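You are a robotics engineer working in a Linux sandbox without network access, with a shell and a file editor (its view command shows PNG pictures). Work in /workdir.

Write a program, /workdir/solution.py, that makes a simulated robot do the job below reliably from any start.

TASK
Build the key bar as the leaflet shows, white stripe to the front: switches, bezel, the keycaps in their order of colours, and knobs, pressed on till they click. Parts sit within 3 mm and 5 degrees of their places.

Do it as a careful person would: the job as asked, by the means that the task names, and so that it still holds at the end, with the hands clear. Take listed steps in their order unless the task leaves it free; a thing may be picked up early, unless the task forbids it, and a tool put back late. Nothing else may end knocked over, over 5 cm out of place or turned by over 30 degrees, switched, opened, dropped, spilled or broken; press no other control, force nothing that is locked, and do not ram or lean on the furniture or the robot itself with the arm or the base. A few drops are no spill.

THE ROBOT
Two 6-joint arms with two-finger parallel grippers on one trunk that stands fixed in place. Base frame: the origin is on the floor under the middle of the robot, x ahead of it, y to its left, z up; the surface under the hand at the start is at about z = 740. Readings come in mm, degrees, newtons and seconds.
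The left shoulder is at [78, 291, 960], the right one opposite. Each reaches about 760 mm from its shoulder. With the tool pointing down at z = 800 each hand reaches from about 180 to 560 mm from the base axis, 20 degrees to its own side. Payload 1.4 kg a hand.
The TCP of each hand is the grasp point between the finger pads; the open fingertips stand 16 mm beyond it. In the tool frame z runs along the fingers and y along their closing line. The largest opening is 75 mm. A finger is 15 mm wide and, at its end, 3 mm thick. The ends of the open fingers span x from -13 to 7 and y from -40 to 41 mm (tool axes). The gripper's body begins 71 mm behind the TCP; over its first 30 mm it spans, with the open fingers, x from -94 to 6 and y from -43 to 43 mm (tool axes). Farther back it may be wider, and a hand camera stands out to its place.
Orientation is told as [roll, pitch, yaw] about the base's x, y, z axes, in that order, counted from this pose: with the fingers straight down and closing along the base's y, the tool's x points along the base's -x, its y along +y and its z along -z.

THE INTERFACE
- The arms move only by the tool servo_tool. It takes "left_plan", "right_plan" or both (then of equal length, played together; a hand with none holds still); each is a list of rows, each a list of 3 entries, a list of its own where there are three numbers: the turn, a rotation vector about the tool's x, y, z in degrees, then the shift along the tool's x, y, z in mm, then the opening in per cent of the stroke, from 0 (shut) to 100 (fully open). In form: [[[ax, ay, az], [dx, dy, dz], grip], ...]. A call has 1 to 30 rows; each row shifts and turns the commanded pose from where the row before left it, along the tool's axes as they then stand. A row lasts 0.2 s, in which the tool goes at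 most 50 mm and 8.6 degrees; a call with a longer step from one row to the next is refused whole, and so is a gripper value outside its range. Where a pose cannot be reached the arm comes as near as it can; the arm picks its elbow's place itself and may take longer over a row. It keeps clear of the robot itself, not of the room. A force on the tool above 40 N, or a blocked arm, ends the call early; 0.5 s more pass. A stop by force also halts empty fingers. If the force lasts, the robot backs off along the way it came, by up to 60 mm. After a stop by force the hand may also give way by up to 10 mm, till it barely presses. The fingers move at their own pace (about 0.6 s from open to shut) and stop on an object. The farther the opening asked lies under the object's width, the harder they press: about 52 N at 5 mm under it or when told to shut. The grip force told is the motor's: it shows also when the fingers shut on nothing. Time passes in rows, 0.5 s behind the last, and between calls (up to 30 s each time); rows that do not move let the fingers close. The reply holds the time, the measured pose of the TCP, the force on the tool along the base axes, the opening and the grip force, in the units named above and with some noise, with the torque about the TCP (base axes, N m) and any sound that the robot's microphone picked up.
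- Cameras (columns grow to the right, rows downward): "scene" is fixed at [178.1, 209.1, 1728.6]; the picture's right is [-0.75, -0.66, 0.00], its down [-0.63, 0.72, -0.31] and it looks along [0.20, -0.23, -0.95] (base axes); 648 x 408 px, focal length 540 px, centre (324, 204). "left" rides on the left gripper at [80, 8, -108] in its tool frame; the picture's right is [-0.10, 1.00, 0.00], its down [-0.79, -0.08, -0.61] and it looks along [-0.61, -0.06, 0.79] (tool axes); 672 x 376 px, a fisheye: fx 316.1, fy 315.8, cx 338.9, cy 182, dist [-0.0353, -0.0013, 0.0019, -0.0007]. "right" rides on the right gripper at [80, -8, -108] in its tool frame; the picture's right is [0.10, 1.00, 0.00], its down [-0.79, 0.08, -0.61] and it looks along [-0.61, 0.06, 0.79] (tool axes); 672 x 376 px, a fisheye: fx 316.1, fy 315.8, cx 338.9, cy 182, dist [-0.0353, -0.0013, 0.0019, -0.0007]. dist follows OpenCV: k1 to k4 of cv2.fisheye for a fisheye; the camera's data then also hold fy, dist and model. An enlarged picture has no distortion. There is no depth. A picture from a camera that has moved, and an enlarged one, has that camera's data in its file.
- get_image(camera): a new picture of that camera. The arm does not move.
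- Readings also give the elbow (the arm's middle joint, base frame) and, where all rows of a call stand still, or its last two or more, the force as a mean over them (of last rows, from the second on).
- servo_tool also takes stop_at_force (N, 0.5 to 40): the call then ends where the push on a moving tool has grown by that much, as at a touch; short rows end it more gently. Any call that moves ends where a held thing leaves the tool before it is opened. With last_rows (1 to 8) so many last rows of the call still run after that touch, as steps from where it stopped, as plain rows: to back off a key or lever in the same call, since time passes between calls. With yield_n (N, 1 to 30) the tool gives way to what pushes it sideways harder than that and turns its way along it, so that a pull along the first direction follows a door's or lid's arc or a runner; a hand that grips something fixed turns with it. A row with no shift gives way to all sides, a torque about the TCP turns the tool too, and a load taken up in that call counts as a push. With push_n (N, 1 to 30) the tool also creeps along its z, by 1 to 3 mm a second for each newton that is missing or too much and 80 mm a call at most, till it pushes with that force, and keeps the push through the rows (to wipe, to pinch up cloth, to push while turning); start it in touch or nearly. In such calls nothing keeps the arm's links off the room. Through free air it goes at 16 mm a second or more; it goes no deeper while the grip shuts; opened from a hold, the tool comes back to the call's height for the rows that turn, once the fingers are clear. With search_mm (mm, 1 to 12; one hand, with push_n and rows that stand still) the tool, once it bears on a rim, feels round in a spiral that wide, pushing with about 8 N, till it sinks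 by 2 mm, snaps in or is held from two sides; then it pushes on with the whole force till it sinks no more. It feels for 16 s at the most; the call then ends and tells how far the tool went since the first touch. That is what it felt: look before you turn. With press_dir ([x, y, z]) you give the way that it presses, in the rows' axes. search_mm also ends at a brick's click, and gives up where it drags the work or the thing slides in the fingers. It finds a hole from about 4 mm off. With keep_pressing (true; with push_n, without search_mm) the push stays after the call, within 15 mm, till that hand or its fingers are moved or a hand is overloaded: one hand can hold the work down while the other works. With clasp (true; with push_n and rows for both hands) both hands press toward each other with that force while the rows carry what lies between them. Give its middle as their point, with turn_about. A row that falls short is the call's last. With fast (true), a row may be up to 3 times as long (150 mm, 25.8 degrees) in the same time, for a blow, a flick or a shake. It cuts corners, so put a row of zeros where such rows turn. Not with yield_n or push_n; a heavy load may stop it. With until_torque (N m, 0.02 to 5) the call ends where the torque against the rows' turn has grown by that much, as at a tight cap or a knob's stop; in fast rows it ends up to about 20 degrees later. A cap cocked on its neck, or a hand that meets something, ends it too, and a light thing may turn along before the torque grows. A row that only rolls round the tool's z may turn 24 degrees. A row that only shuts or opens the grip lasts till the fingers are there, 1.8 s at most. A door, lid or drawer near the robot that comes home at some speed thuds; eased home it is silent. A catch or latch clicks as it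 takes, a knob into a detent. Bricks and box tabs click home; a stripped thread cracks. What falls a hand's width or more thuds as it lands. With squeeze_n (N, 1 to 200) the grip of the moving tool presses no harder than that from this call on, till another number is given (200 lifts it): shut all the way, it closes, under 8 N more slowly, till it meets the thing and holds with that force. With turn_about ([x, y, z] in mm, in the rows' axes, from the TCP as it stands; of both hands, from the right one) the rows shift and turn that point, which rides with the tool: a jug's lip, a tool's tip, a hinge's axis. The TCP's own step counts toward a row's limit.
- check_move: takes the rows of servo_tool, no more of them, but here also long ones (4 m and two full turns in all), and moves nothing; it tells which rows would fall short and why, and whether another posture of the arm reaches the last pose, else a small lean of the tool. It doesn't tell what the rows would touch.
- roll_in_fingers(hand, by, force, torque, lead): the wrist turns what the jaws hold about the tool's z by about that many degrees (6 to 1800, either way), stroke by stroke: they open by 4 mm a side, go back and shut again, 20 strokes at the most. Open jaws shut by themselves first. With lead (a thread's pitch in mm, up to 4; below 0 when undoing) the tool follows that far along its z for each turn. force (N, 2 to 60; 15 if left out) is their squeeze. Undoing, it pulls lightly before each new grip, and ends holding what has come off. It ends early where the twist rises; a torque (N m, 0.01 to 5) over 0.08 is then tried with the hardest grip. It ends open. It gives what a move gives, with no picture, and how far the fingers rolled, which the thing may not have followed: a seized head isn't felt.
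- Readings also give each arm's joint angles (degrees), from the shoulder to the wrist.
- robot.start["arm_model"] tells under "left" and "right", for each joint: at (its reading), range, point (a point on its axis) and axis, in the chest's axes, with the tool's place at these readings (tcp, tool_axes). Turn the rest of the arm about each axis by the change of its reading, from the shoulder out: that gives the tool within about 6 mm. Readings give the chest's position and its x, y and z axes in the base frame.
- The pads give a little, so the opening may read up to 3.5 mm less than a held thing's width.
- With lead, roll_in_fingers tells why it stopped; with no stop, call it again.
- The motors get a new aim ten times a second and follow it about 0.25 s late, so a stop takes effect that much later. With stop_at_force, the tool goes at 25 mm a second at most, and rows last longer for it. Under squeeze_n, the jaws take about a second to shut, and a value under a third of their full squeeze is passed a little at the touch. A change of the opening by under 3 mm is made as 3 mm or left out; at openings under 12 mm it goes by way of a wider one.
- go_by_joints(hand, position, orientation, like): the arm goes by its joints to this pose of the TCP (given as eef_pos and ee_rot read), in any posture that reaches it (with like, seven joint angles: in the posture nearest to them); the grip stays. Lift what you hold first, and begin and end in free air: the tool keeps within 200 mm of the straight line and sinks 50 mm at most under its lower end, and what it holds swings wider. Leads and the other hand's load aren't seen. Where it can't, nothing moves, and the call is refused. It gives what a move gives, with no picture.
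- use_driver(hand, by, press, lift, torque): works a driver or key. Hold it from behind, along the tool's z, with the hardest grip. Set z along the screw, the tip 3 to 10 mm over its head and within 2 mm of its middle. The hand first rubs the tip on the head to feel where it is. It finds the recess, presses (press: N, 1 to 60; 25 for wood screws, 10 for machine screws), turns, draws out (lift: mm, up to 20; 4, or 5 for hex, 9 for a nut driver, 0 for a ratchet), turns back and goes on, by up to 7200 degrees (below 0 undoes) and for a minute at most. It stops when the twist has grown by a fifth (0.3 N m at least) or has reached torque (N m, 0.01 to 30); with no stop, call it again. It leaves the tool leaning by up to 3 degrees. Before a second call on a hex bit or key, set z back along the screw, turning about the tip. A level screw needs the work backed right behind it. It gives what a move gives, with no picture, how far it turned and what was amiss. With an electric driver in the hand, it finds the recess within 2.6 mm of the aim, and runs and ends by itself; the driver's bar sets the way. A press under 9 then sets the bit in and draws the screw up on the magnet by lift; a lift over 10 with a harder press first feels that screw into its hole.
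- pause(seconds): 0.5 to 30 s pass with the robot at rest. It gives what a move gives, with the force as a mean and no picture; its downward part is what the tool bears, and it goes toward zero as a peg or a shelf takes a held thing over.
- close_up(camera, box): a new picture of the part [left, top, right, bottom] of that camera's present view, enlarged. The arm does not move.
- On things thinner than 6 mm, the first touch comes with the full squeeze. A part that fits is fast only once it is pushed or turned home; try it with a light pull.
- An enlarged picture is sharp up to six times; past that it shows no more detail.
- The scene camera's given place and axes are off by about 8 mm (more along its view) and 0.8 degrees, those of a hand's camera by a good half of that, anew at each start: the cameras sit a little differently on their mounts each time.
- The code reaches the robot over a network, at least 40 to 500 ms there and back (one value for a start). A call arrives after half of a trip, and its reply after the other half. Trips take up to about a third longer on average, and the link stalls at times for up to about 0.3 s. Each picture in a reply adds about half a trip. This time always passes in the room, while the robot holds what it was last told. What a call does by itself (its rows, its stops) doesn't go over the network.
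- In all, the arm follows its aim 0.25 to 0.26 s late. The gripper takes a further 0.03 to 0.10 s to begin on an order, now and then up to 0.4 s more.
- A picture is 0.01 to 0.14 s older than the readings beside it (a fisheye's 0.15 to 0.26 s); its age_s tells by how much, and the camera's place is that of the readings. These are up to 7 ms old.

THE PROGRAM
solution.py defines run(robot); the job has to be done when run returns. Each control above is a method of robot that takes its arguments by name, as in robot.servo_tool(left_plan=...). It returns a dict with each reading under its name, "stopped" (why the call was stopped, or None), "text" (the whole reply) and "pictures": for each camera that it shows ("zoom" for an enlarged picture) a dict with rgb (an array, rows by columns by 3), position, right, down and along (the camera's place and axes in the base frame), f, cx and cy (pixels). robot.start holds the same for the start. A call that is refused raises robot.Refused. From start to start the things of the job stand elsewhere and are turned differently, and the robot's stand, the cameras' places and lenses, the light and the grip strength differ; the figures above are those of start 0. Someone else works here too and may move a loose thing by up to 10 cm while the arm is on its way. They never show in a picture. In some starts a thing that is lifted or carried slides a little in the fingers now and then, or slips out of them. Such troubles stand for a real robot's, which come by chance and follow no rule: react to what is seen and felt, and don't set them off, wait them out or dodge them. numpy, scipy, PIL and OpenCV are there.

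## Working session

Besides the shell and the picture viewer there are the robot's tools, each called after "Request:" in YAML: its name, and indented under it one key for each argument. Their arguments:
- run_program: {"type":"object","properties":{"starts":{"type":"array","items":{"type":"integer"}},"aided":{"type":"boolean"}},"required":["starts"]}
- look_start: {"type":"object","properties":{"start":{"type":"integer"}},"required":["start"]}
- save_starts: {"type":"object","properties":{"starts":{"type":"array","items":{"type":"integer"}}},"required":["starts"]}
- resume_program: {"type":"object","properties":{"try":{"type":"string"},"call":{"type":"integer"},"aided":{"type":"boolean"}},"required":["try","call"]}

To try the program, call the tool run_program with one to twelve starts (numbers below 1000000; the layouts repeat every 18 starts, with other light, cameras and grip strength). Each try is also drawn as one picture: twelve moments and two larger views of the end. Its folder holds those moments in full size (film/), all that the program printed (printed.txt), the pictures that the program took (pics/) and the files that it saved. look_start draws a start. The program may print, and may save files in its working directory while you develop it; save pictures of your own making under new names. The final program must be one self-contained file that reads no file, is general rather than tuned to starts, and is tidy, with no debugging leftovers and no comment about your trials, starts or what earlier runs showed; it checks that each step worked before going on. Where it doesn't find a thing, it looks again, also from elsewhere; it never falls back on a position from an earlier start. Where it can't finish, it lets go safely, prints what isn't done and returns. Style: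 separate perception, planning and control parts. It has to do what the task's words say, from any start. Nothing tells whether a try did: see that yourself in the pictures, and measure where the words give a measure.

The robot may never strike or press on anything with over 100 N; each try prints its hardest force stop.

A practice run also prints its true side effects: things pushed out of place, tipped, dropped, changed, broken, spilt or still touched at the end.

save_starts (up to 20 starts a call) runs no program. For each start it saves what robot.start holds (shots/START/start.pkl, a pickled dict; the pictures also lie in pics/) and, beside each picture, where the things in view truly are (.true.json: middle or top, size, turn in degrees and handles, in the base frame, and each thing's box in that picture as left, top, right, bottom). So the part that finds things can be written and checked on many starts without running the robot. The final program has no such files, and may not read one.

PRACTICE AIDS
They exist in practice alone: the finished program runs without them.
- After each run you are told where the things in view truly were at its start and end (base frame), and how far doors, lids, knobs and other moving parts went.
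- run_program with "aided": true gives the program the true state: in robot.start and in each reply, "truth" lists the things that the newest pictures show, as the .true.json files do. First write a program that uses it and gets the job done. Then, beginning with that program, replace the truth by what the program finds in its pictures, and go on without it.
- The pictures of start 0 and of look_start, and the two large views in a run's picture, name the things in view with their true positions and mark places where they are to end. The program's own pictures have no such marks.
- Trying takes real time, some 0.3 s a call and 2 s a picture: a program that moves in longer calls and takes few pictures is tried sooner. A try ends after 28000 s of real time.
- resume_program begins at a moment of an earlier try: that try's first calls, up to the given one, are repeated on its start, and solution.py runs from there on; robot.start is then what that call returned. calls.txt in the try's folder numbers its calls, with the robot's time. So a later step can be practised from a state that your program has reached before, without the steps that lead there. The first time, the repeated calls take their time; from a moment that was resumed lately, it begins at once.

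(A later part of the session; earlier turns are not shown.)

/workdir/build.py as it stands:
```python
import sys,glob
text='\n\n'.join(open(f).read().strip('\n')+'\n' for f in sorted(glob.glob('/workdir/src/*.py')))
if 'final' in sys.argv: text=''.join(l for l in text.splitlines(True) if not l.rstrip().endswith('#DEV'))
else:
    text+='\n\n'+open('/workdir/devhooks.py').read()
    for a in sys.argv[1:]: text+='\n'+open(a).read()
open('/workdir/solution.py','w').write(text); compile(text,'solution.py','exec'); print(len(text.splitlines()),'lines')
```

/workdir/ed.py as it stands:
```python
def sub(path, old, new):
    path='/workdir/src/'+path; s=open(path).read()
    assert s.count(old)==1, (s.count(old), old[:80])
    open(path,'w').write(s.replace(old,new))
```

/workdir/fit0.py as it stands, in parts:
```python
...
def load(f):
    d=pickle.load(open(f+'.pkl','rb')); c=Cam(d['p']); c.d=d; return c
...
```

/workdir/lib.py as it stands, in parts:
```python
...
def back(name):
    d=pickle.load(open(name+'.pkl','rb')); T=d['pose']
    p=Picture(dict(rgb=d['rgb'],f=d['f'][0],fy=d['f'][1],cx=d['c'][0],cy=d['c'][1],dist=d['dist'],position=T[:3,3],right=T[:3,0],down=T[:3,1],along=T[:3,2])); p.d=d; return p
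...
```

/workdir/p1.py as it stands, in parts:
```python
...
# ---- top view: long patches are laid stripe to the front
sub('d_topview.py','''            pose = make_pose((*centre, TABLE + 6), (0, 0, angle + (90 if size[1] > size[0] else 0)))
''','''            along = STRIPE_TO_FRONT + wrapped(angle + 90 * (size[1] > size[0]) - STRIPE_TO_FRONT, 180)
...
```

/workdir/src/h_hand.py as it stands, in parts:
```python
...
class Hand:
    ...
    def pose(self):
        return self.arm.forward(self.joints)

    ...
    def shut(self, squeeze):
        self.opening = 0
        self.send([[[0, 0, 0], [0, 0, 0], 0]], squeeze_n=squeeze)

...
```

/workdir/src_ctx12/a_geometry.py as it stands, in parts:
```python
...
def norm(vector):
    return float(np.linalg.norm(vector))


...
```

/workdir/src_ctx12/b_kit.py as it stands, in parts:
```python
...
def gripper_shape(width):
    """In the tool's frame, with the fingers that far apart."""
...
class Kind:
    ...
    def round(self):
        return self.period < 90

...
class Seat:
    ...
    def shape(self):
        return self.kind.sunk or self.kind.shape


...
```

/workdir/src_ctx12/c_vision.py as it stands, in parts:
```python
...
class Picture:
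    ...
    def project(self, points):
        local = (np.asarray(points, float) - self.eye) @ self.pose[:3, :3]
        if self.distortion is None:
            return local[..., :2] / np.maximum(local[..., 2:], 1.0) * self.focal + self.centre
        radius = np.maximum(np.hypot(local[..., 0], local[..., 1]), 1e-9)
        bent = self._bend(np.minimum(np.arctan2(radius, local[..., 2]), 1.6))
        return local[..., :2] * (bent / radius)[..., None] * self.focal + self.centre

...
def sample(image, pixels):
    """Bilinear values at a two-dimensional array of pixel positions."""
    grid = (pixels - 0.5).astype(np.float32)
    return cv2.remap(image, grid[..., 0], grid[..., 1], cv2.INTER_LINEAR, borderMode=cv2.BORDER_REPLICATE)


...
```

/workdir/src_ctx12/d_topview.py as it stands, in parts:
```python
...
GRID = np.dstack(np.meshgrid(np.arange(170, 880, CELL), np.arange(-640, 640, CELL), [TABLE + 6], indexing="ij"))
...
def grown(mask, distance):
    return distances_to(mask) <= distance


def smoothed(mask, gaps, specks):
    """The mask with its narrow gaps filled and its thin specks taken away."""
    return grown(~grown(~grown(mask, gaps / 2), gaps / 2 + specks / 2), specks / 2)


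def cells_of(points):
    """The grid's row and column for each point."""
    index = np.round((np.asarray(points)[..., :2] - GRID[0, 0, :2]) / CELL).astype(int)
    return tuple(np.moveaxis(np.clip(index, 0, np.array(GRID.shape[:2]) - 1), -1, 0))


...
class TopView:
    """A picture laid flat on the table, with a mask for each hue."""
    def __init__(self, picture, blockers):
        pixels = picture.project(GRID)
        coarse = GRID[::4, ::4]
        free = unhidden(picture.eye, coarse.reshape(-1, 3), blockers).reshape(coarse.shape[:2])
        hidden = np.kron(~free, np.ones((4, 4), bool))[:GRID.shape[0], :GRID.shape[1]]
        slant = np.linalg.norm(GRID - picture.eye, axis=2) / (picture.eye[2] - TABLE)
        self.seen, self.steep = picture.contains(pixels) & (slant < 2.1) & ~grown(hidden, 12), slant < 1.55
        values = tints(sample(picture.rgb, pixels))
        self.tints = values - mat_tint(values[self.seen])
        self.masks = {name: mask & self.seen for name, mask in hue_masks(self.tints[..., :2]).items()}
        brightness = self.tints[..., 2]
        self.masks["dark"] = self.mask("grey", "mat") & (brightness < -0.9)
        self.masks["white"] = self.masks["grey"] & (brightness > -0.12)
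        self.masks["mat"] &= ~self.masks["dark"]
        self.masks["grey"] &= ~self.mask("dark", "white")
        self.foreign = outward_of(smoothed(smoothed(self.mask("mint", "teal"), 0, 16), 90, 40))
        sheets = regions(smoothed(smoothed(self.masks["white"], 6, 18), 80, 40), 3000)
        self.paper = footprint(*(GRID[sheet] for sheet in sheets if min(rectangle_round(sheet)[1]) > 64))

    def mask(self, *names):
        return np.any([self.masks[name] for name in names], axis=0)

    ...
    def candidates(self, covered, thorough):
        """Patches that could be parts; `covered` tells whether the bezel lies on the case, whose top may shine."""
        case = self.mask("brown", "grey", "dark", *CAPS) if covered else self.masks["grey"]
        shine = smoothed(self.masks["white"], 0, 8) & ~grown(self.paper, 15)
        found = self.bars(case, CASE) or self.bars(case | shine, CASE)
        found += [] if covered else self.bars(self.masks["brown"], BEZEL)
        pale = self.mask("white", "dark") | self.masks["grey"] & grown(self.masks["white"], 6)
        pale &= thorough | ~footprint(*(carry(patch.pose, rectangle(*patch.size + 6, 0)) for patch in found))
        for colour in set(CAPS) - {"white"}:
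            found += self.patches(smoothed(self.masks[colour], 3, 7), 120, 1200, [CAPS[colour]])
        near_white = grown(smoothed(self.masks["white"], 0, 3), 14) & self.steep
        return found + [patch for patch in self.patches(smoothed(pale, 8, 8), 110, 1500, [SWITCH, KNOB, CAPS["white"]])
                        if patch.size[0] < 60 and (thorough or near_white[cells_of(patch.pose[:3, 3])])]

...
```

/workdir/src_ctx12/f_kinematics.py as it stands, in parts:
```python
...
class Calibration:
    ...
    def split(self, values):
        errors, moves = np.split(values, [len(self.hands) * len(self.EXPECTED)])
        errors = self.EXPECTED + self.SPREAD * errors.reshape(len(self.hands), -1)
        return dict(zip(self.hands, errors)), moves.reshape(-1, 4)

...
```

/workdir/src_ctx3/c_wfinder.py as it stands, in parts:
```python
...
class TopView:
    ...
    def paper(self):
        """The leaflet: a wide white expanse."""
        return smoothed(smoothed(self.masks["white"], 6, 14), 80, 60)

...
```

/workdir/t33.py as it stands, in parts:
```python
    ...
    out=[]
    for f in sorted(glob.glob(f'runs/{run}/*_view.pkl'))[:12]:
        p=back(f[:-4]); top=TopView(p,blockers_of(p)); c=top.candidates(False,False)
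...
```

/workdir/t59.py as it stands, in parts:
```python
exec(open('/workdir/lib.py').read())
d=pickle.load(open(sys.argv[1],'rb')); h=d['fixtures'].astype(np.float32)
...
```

```bash
cd /workdir && cat lib.py; ls runs/048_start67/*_view.pkl | wc -l; ls runs/048_start*/*_view.pkl | wc -l; ls runs/048_start67/*scene*; cat > t60.py <<'EOF'
exec(open('/workdir/lib.py').read())
import glob
out=[]
for f in sorted(glob.glob(sys.argv[1]+'/*_view.pkl')):
    d=pickle.load(open(f,'rb')); p=back(f[:-4]) if True else None
    top=TopView(p,[(gripper_shape(d['width']),d['tool'])])
    if top.paper.sum()<500: continue
    im=sample(p.rgb,p.project(GRID)).astype(np.uint8)[...,::-1].copy()
    im[~top.seen]//=3
    w=smoothed(top.masks['white'],6,18)
    for m,c in ((w,(0,255,0)),(top.paper,(0,0,255))):
        cs,_=cv2.findContours(m.astype(np.uint8),cv2.RETR_LIST,cv2.CHAIN_APPROX_NONE); cv2.drawContours(im,cs,-1,c,1)
    c=cells_of(GRID[top.paper].mean(0)); r0=int(np.clip(c[0]-130,0,im.shape[0]-260)); c0=int(np.clip(c[1]-130,0,im.shape[1]-260))
    im=im[r0:r0+260,c0:c0+260][::-1,::-1].copy(); cv2.putText(im,f[-12:-9],(3,15),0,0.5,(255,255,0),1); out.append(im)
while len(out)%6: out.append(out[0]*0)
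cv2.imwrite(sys.argv[2],np.vstack([np.hstack(out[i:i+6]) for i in range(0,min(len(out),24),6)]))
EOF
python3 t60.py runs/048_start67 view/a.png
```

```text
import pickle, sys, time, os, json, glob
exec(open('/workdir/devhooks.py').read())
for _f in sorted(glob.glob('/workdir/src/*.py')):
    exec(compile(open(_f).read(),_f,'exec'))
np.set_printoptions(precision=2,suppress=True,linewidth=170)
def back(name):
    d=pickle.load(open(name+'.pkl','rb')); T=d['pose']
    p=Picture(dict(rgb=d['rgb'],f=d['f'][0],fy=d['f'][1],cx=d['c'][0],cy=d['c'][1],dist=d['dist'],position=T[:3,3],right=T[:3,0],down=T[:3,1],along=T[:3,2])); p.d=d; return p
def truth(start):
    out=[]
    for f in sorted(glob.glob(f'/workdir/shots/{start%18}/pics/*.true.json')):
        d=json.load(open(f)); d=d if isinstance(d,list) else d['things']
        for t in d:
            if not any(t['name']==o['name'] and t['centre']==o['centre'] for o in out): out.append(t)
    return out
def true_pose(t):
    z=dict(case=760,bezel=753,switch=752,keycap=740,knob=740)[t['name'].split()[-1]]
    return make_pose((*t['centre'][:2],z),(0,0,t['yaw']))
def raw(run,call):
    f=glob.glob(f'/workdir/runs/{run}/pics/{call:03d}_*.png')[0]; d=json.load(open(f[:-4]+'.json'))
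    d['rgb']=cv2.imread(f)[...,::-1].copy(); return Picture(d)
def overlay(p,items,bl=(),most=900):
    im=p.rgb[...,::-1].copy()
    for shape,pose in items:
        e=visible_edges(p,shape,pose,bl,most=most)
        for q in e.in_picture(p,pose)[0]: cv2.circle(im,(int(q[0]*16-8),int(q[1]*16-8)),12,(255,0,255),-1,cv2.LINE_AA,4)
    return im
def raw(run,shot):
    """raw picture behind overlay number `shot`"""
    j=cv2.imread(glob.glob(f'/workdir/runs/{run}/{shot:03d}_*.jpg')[0]); small=lambda im:cv2.resize(im,(24,24),interpolation=cv2.INTER_AREA).astype(float)
    c=f'/workdir/runs/{run}/thumbs.pkl'
    if not os.path.exists(c): pickle.dump({f:small(cv2.imread(f)) for f in glob.glob(f'/workdir/runs/{run}/pics/*.png')},open(c,'wb'))
    th=pickle.load(open(c,'rb')); s=small(j); f=min(th,key=lambda f:np.median(np.abs(th[f]-s))+0.2*np.abs(th[f]-s).mean())
    d=json.load(open(f[:-4]+'.json')); d['rgb']=cv2.imread(f)[...,::-1].copy(); p=Picture(d); p.file=f; return p
78
280
runs/048_start67/087_scene.png
runs/048_start67/088_scene.pkl
runs/048_start67/113_scene.png
runs/048_start67/114_scene.pkl
runs/048_start67/167_scene.png
runs/048_start67/168_scene.pkl
runs/048_start67/196_scene.png
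runs/048_start67/197_scene.pkl
runs/048_start67/317_scene.png
runs/048_start67/318_scene.pkl
runs/048_start67/344_scene.png
runs/048_start67/345_scene.pkl
runs/048_start67/486_scene.png
runs/048_start67/487_scene.pkl
```

View /workdir/view/a.png

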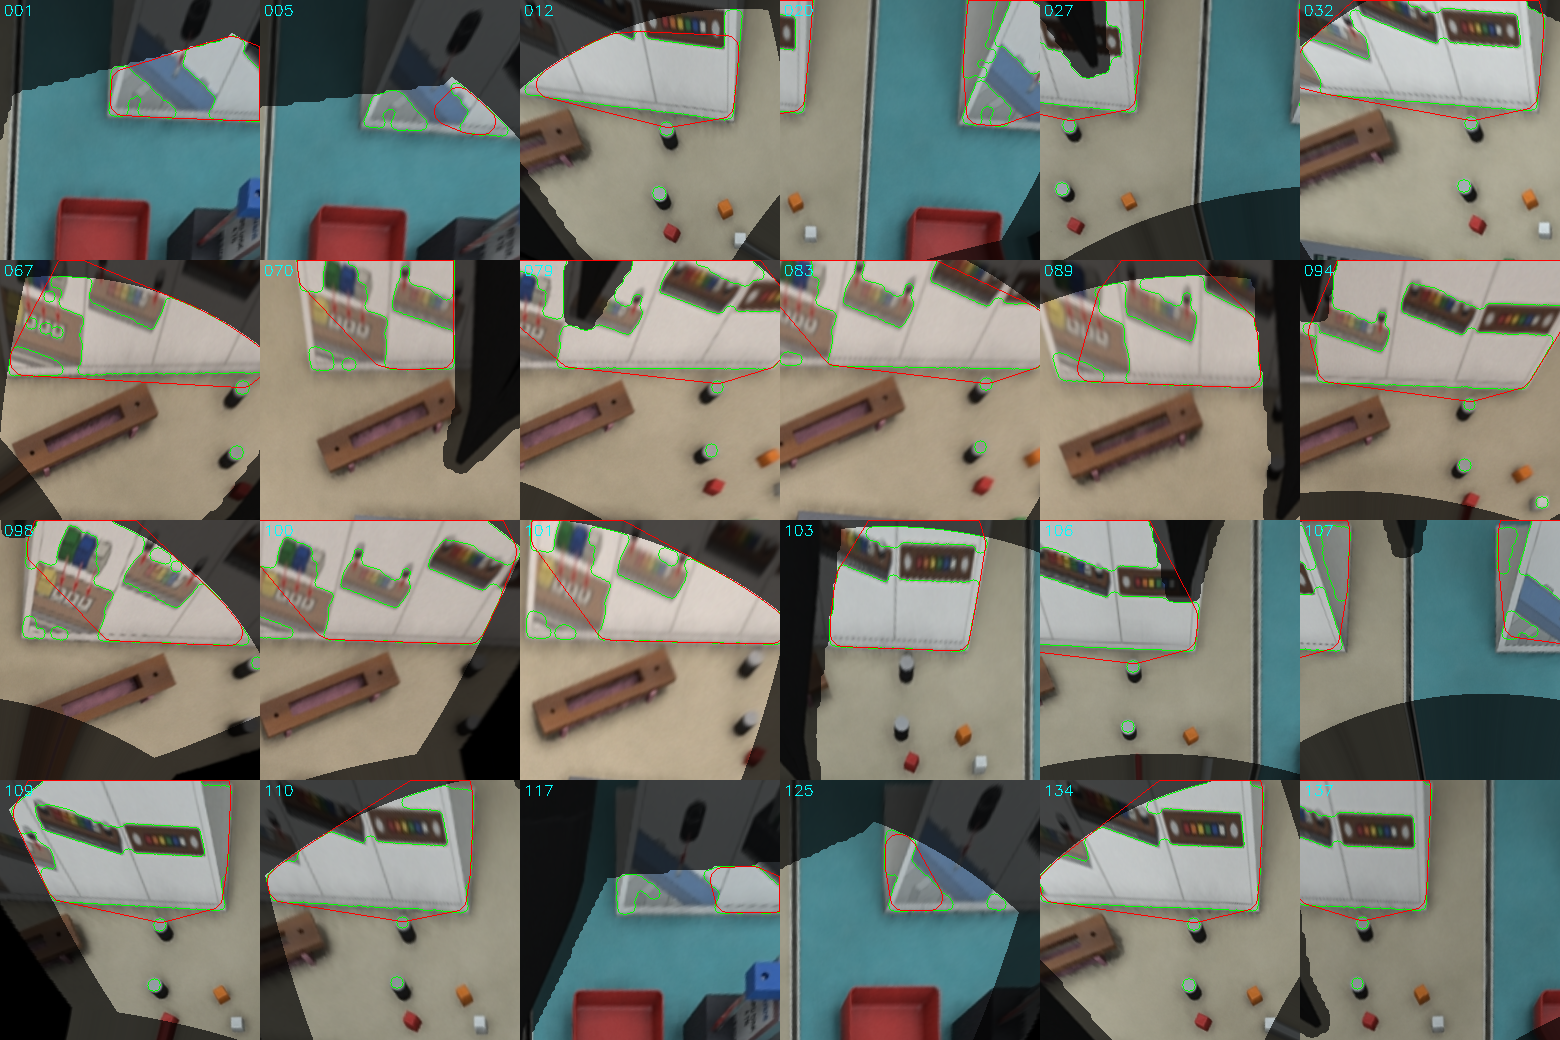

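```bash
cd /workdir && cat > t61.py <<'EOF'
exec(open('/workdir/lib.py').read())
import glob
res={}
for f in sorted(glob.glob('runs/04[78]_start*/*_view.pkl')):
    n=int(f.split('/')[-1][:3])
    if n>115: continue
    p=back(f[:-4]); d=p.d
    top=TopView(p,[(gripper_shape(d['width']),d['tool'])])
    res[f]=(np.packbits(top.paper),[(c.kinds[0].name,c.pose[:2,3].round()) for c in top.candidates(False,False)],[(c.kinds[0].name,c.pose[:2,3].round()) for c in top.candidates(False,True)])
pickle.dump(res,open(sys.argv[1],'wb')); print(len(res))
EOF
time python3 t61.py /tmp/before.pkl
cat > /tmp/e.py <<'EOF'
from ed import sub
sub('d_topview.py','smoothed(smoothed(self.masks["white"], 6, 18), 80, 40), 3000)','smoothed(smoothed(self.masks["white"], 6, 28), 80, 40), 3000)')
sub('d_topview.py','''        pale = self.mask("white", "dark") | self.masks["grey"] & grown(self.masks["white"], 6)
''','''        pale = (self.mask("white", "dark") | self.masks["grey"] & grown(self.masks["white"], 6)) & ~grown(self.paper, 9)
''')
EOF
PYTHONPATH=. python3 /tmp/e.py; time python3 t61.py /tmp/after.pkl;  python3 t60.py runs/048_start67 view/a.png
cat > t62.py <<'EOF'
import pickle,numpy as np
a,b=(pickle.load(open(f'/tmp/{n}.pkl','rb')) for n in ('before','after'))
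for f in a:
    pa,pb=(np.unpackbits(x[f][0]).sum()*2.25 for x in (a,b)); s=''
    for k in (1,2):
        for x,y,sign in ((a,b,'-'),(b,a,'+')):
            for n,c in x[f][k]:
                if not any(n==m and np.linalg.norm(c-e)<8 for m,e in y[f][k]): s+=f' {k}{sign}{n[:4]}{c.astype(int).tolist()}'
    if s or abs(pa-pb)>0.3*max(pa,pb)+500: print(f[5:-9],int(pa),int(pb),s)
EOF
python3 t62.py
```

```text
304
304
047_start31/027 45119 38450  2+swit[679, -92]
047_start31/039 63864 49776  2+swit[682, -95]
047_start31/043 53649 50276  2+swit[685, -81]
047_start31/058 32451 27742  2+swit[677, -68]
047_start31/066 46172 40329  1+swit[687, -70] 2+swit[687, -70]
047_start31/073 78126 72893  1+swit[685, -65] 2+swit[685, -65]
047_start31/078 52006 47376  2+swit[688, -84]
047_start31/095 86161 84494  2+swit[795, 261]
047_start31/100 52796 47443  1+swit[656, -72] 2+swit[656, -72]
047_start31/101 31644 26100  2+swit[661, -69]
047_start31/103 38821 34794  2+swit[768, 209]
047_start31/114 54315 54146  2+swit[658, -76]
047_start35/016 9931 9027  2+swit[747, 334]
047_start35/059 20538 0 
047_start35/070 14530 14429  2+swit[697, 180]
047_start35/085 83130 80268  2+swit[684, 308]
047_start38/001 15246 9173 
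047_start41/054 22117 12111 
047_start41/076 12246 12231  2+swit[749, 121]
047_start41/083 18438 10973 
047_start41/090 58621 58320  2+swit[736, 278]
047_start41/094 25499 25429  2+swit[769, 222]
047_start42/031 24246 23013  2+swit[782, 192] 2+swit[790, -79]
047_start42/045 29713 18218 
047_start42/050 32422 26289  2+swit[804, 191]
047_start42/075 19851 19939  2+swit[753, 129]
047_start42/082 17939 10566 
047_start43/017 21728 17835  2+swit[698, 410]
047_start43/063 23211 15567  2+swit[745, 76]
047_start46/053 12951 0 
047_start46/081 50373 50154  2+swit[732, 222]
047_start49/026 38495 33678  2+swit[682, -93] 2+swit[782, 202]
047_start49/037 55566 49304  2+swit[684, -93]
047_start49/043 60819 56706  2+swit[682, -78]
047_start49/053 5465 0 
047_start49/060 31137 27087  2+swit[678, -70]
047_start49/069 53147 49176  1+swit[687, -72] 2+swit[687, -72]
047_start49/077 88587 77094  1+swit[686, -68] 2+swit[686, -68]
047_start49/082 54949 49806  1+swit[687, -86] 2+swit[687, -86]
047_start49/092 30021 23762  2+swit[657, -71]
047_start49/097 102028 87257  2+swit[793, 262]
047_start49/099 63283 53300  2+swit[653, -68]
047_start49/101 58023 53010  1+swit[656, -72] 2+swit[656, -72]
047_start49/105 36454 34519  2+swit[764, 203]
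047_start49/111 77118 73505  1+swit[656, -78] 2+swit[656, -78]
047_start50/032 59100 58248  2+swit[774, -85]
047_start50/047 83427 83214  1+swit[717, 288] 2+swit[717, 288]
047_start50/065 23753 5742 
047_start50/081 27027 25692  2+swit[786, 66] 2+swit[798, -11]
047_start50/090 36688 20571 
048_start51/014 7965 6995  2+swit[662, 190]
048_start51/026 90857 87239  1+swit[578, 191] 1+swit[648, 232] 2+swit[578, 191] 2+swit[648, 232]
048_start51/045 96592 94837  2+swit[759, -200]
048_start51/050 54488 51138  2+swit[620, 36]
048_start51/060 45830 34330  2+swit[670, 249]
048_start51/076 76911 54983  1+blue[725, 292] 2+blue[725, 292]
048_start51/101 60657 58401  2+swit[727, 127]
048_start51/114 75964 73309  2+swit[721, -117] 2+swit[750, -95]
048_start52/021 7094 6792  2+swit[800, -56]
048_start52/026 15367 6889 
048_start52/032 29187 15509 
048_start52/078 31677 21255  2+swit[808, 148]
048_start53/001 18175 16931  2+swit[752, 428]
048_start53/016 23706 20517  2+swit[721, 376]
048_start53/050 70994 70735  1+swit[668, 317] 2+swit[668, 317]
048_start53/072 13450 13317  2+swit[703, 168]
048_start53/080 43319 42527  2+swit[690, 325] 2+swit[703, 186]
048_start53/087 89163 88233  2+swit[687, 309]
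048_start54/001 17939 5384  2+swit[695, 277]
048_start54/014 19559 10188  2+swit[655, 275] 2+swit[664, 305]
048_start54/070 22212 10111 
048_start54/079 86645 81857  2+swit[708, 305]
048_start54/084 54423 52247  2+swit[711, 256]
048_start55/001 7062 0 
048_start55/011 7364 0 
048_start55/030 21813 20441  2+swit[636, -162]
048_start55/040 43992 40907  1+case[713, 5] 2+case[713, 5]
048_start57/025 12746 5962 
048_start57/036 80084 71939  2+swit[711, 274] 2+swit[742, 268]
048_start57/074 18661 18515  2+swit[804, -14]
048_start58/008 22086 13720 
048_start58/017 17109 15880  2+swit[780, 85]
048_start59/042 47598 44793  1+swit[706, 266] 2+swit[706, 266]
048_start59/047 20918 11664 
048_start59/064 16182 16026  2+swit[742, 146]
048_start59/079 64431 59060  2+swit[734, 280]
048_start59/083 24277 24246  2+swit[769, 208]
048_start61/036 8847 5917  2+swit[705, 384]
048_start61/051 17426 11769  2+swit[699, 398]
048_start64/035 52994 52391  2+swit[734, 228]
048_start67/005 4536 0 
048_start67/012 33621 28984  2+swit[677, -70]
048_start67/020 52780 45947  1+swit[687, -72] 2+swit[687, -72]
048_start67/027 100392 78039  1+swit[686, -67] 2+swit[686, -67]
048_start67/032 56049 49972  1+swit[687, -86] 2+swit[687, -86]
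048_start67/067 48541 34618  2+swit[680, -93] 2+swit[783, 206]
048_start67/079 71417 67567  2+swit[682, -95]
048_start67/083 60743 56277  2+swit[686, -80]
048_start67/089 42644 38178  2+swit[774, 222]
048_start67/094 78054 73557  1+swit[657, -79] 2+swit[657, -79] 2+swit[779, 167]
048_start67/101 45504 44370  2+swit[666, -80]
048_start67/103 40108 32521  2+swit[657, -74]
048_start67/106 118278 96086  1+swit[654, -72] 2+swit[654, -72] 2+swit[751, 224] 2+swit[759, 248] 2+swit[794, 262]
048_start67/107 79150 67866  1+swit[654, -68] 2+swit[654, -68]
048_start67/109 59015 56290  1+swit[657, -72] 2+swit[657, -72]
048_start67/110 46062 42943  2+swit[657, -70]
real	2m40.206s
user	3m6.665s
sys	0m8.:00s

real	2m39.587s
user	3m6.705s
sys	0m9.053s
```

```bash
cd /workdir && cat > t63.py <<'EOF'
exec(open('/workdir/lib.py').read())
a,b=(pickle.load(open(f'/tmp/{n}.pkl','rb')) for n in ('before','after'))
out=[]
for d in sorted({f.split('/')[1] for f in a}):
    fs=sorted(f for f in a if d in f)[:12]
    ua,ub=(np.any([np.unpackbits(x[f][0])[:GRID.shape[0]*GRID.shape[1]].reshape(GRID.shape[:2]) for f in fs],0) for x in (a,b))
    im=np.zeros(GRID.shape[:2]+(3,),np.uint8); im[ua]=(0,0,255); im[ub]+=np.uint8((0,255,0))
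    im=im[250:,150:800][::-1,::-1][::2,::2].copy(); cv2.putText(im,d[-7:],(3,105),0,0.5,(255,255,255),1); out.append(im)
while len(out)%4: out.append(out[0]*0)
cv2.imwrite('view/a.png',np.vstack([np.hstack(out[i:i+4]) for i in range(0,len(out),4)]))
EOF
python3 t63.py
```

```text
(no output)
```

View /workdir/view/a.png

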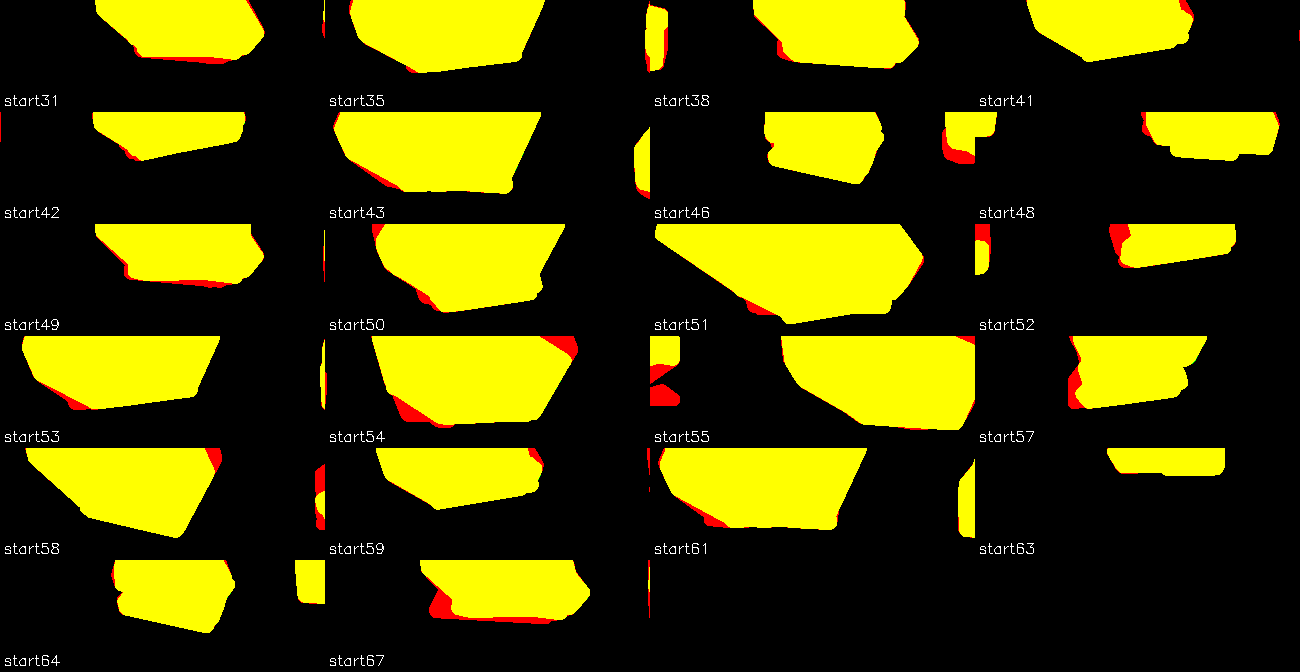

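```bash
cd /workdir && python3 build.py && awk 'length>120 && !/#DEV/' src/*.py | head; df -h /workdir | tail -1
```

```text
2524 lines
/dev/vda        252G  8.7G   73G  11% /
```

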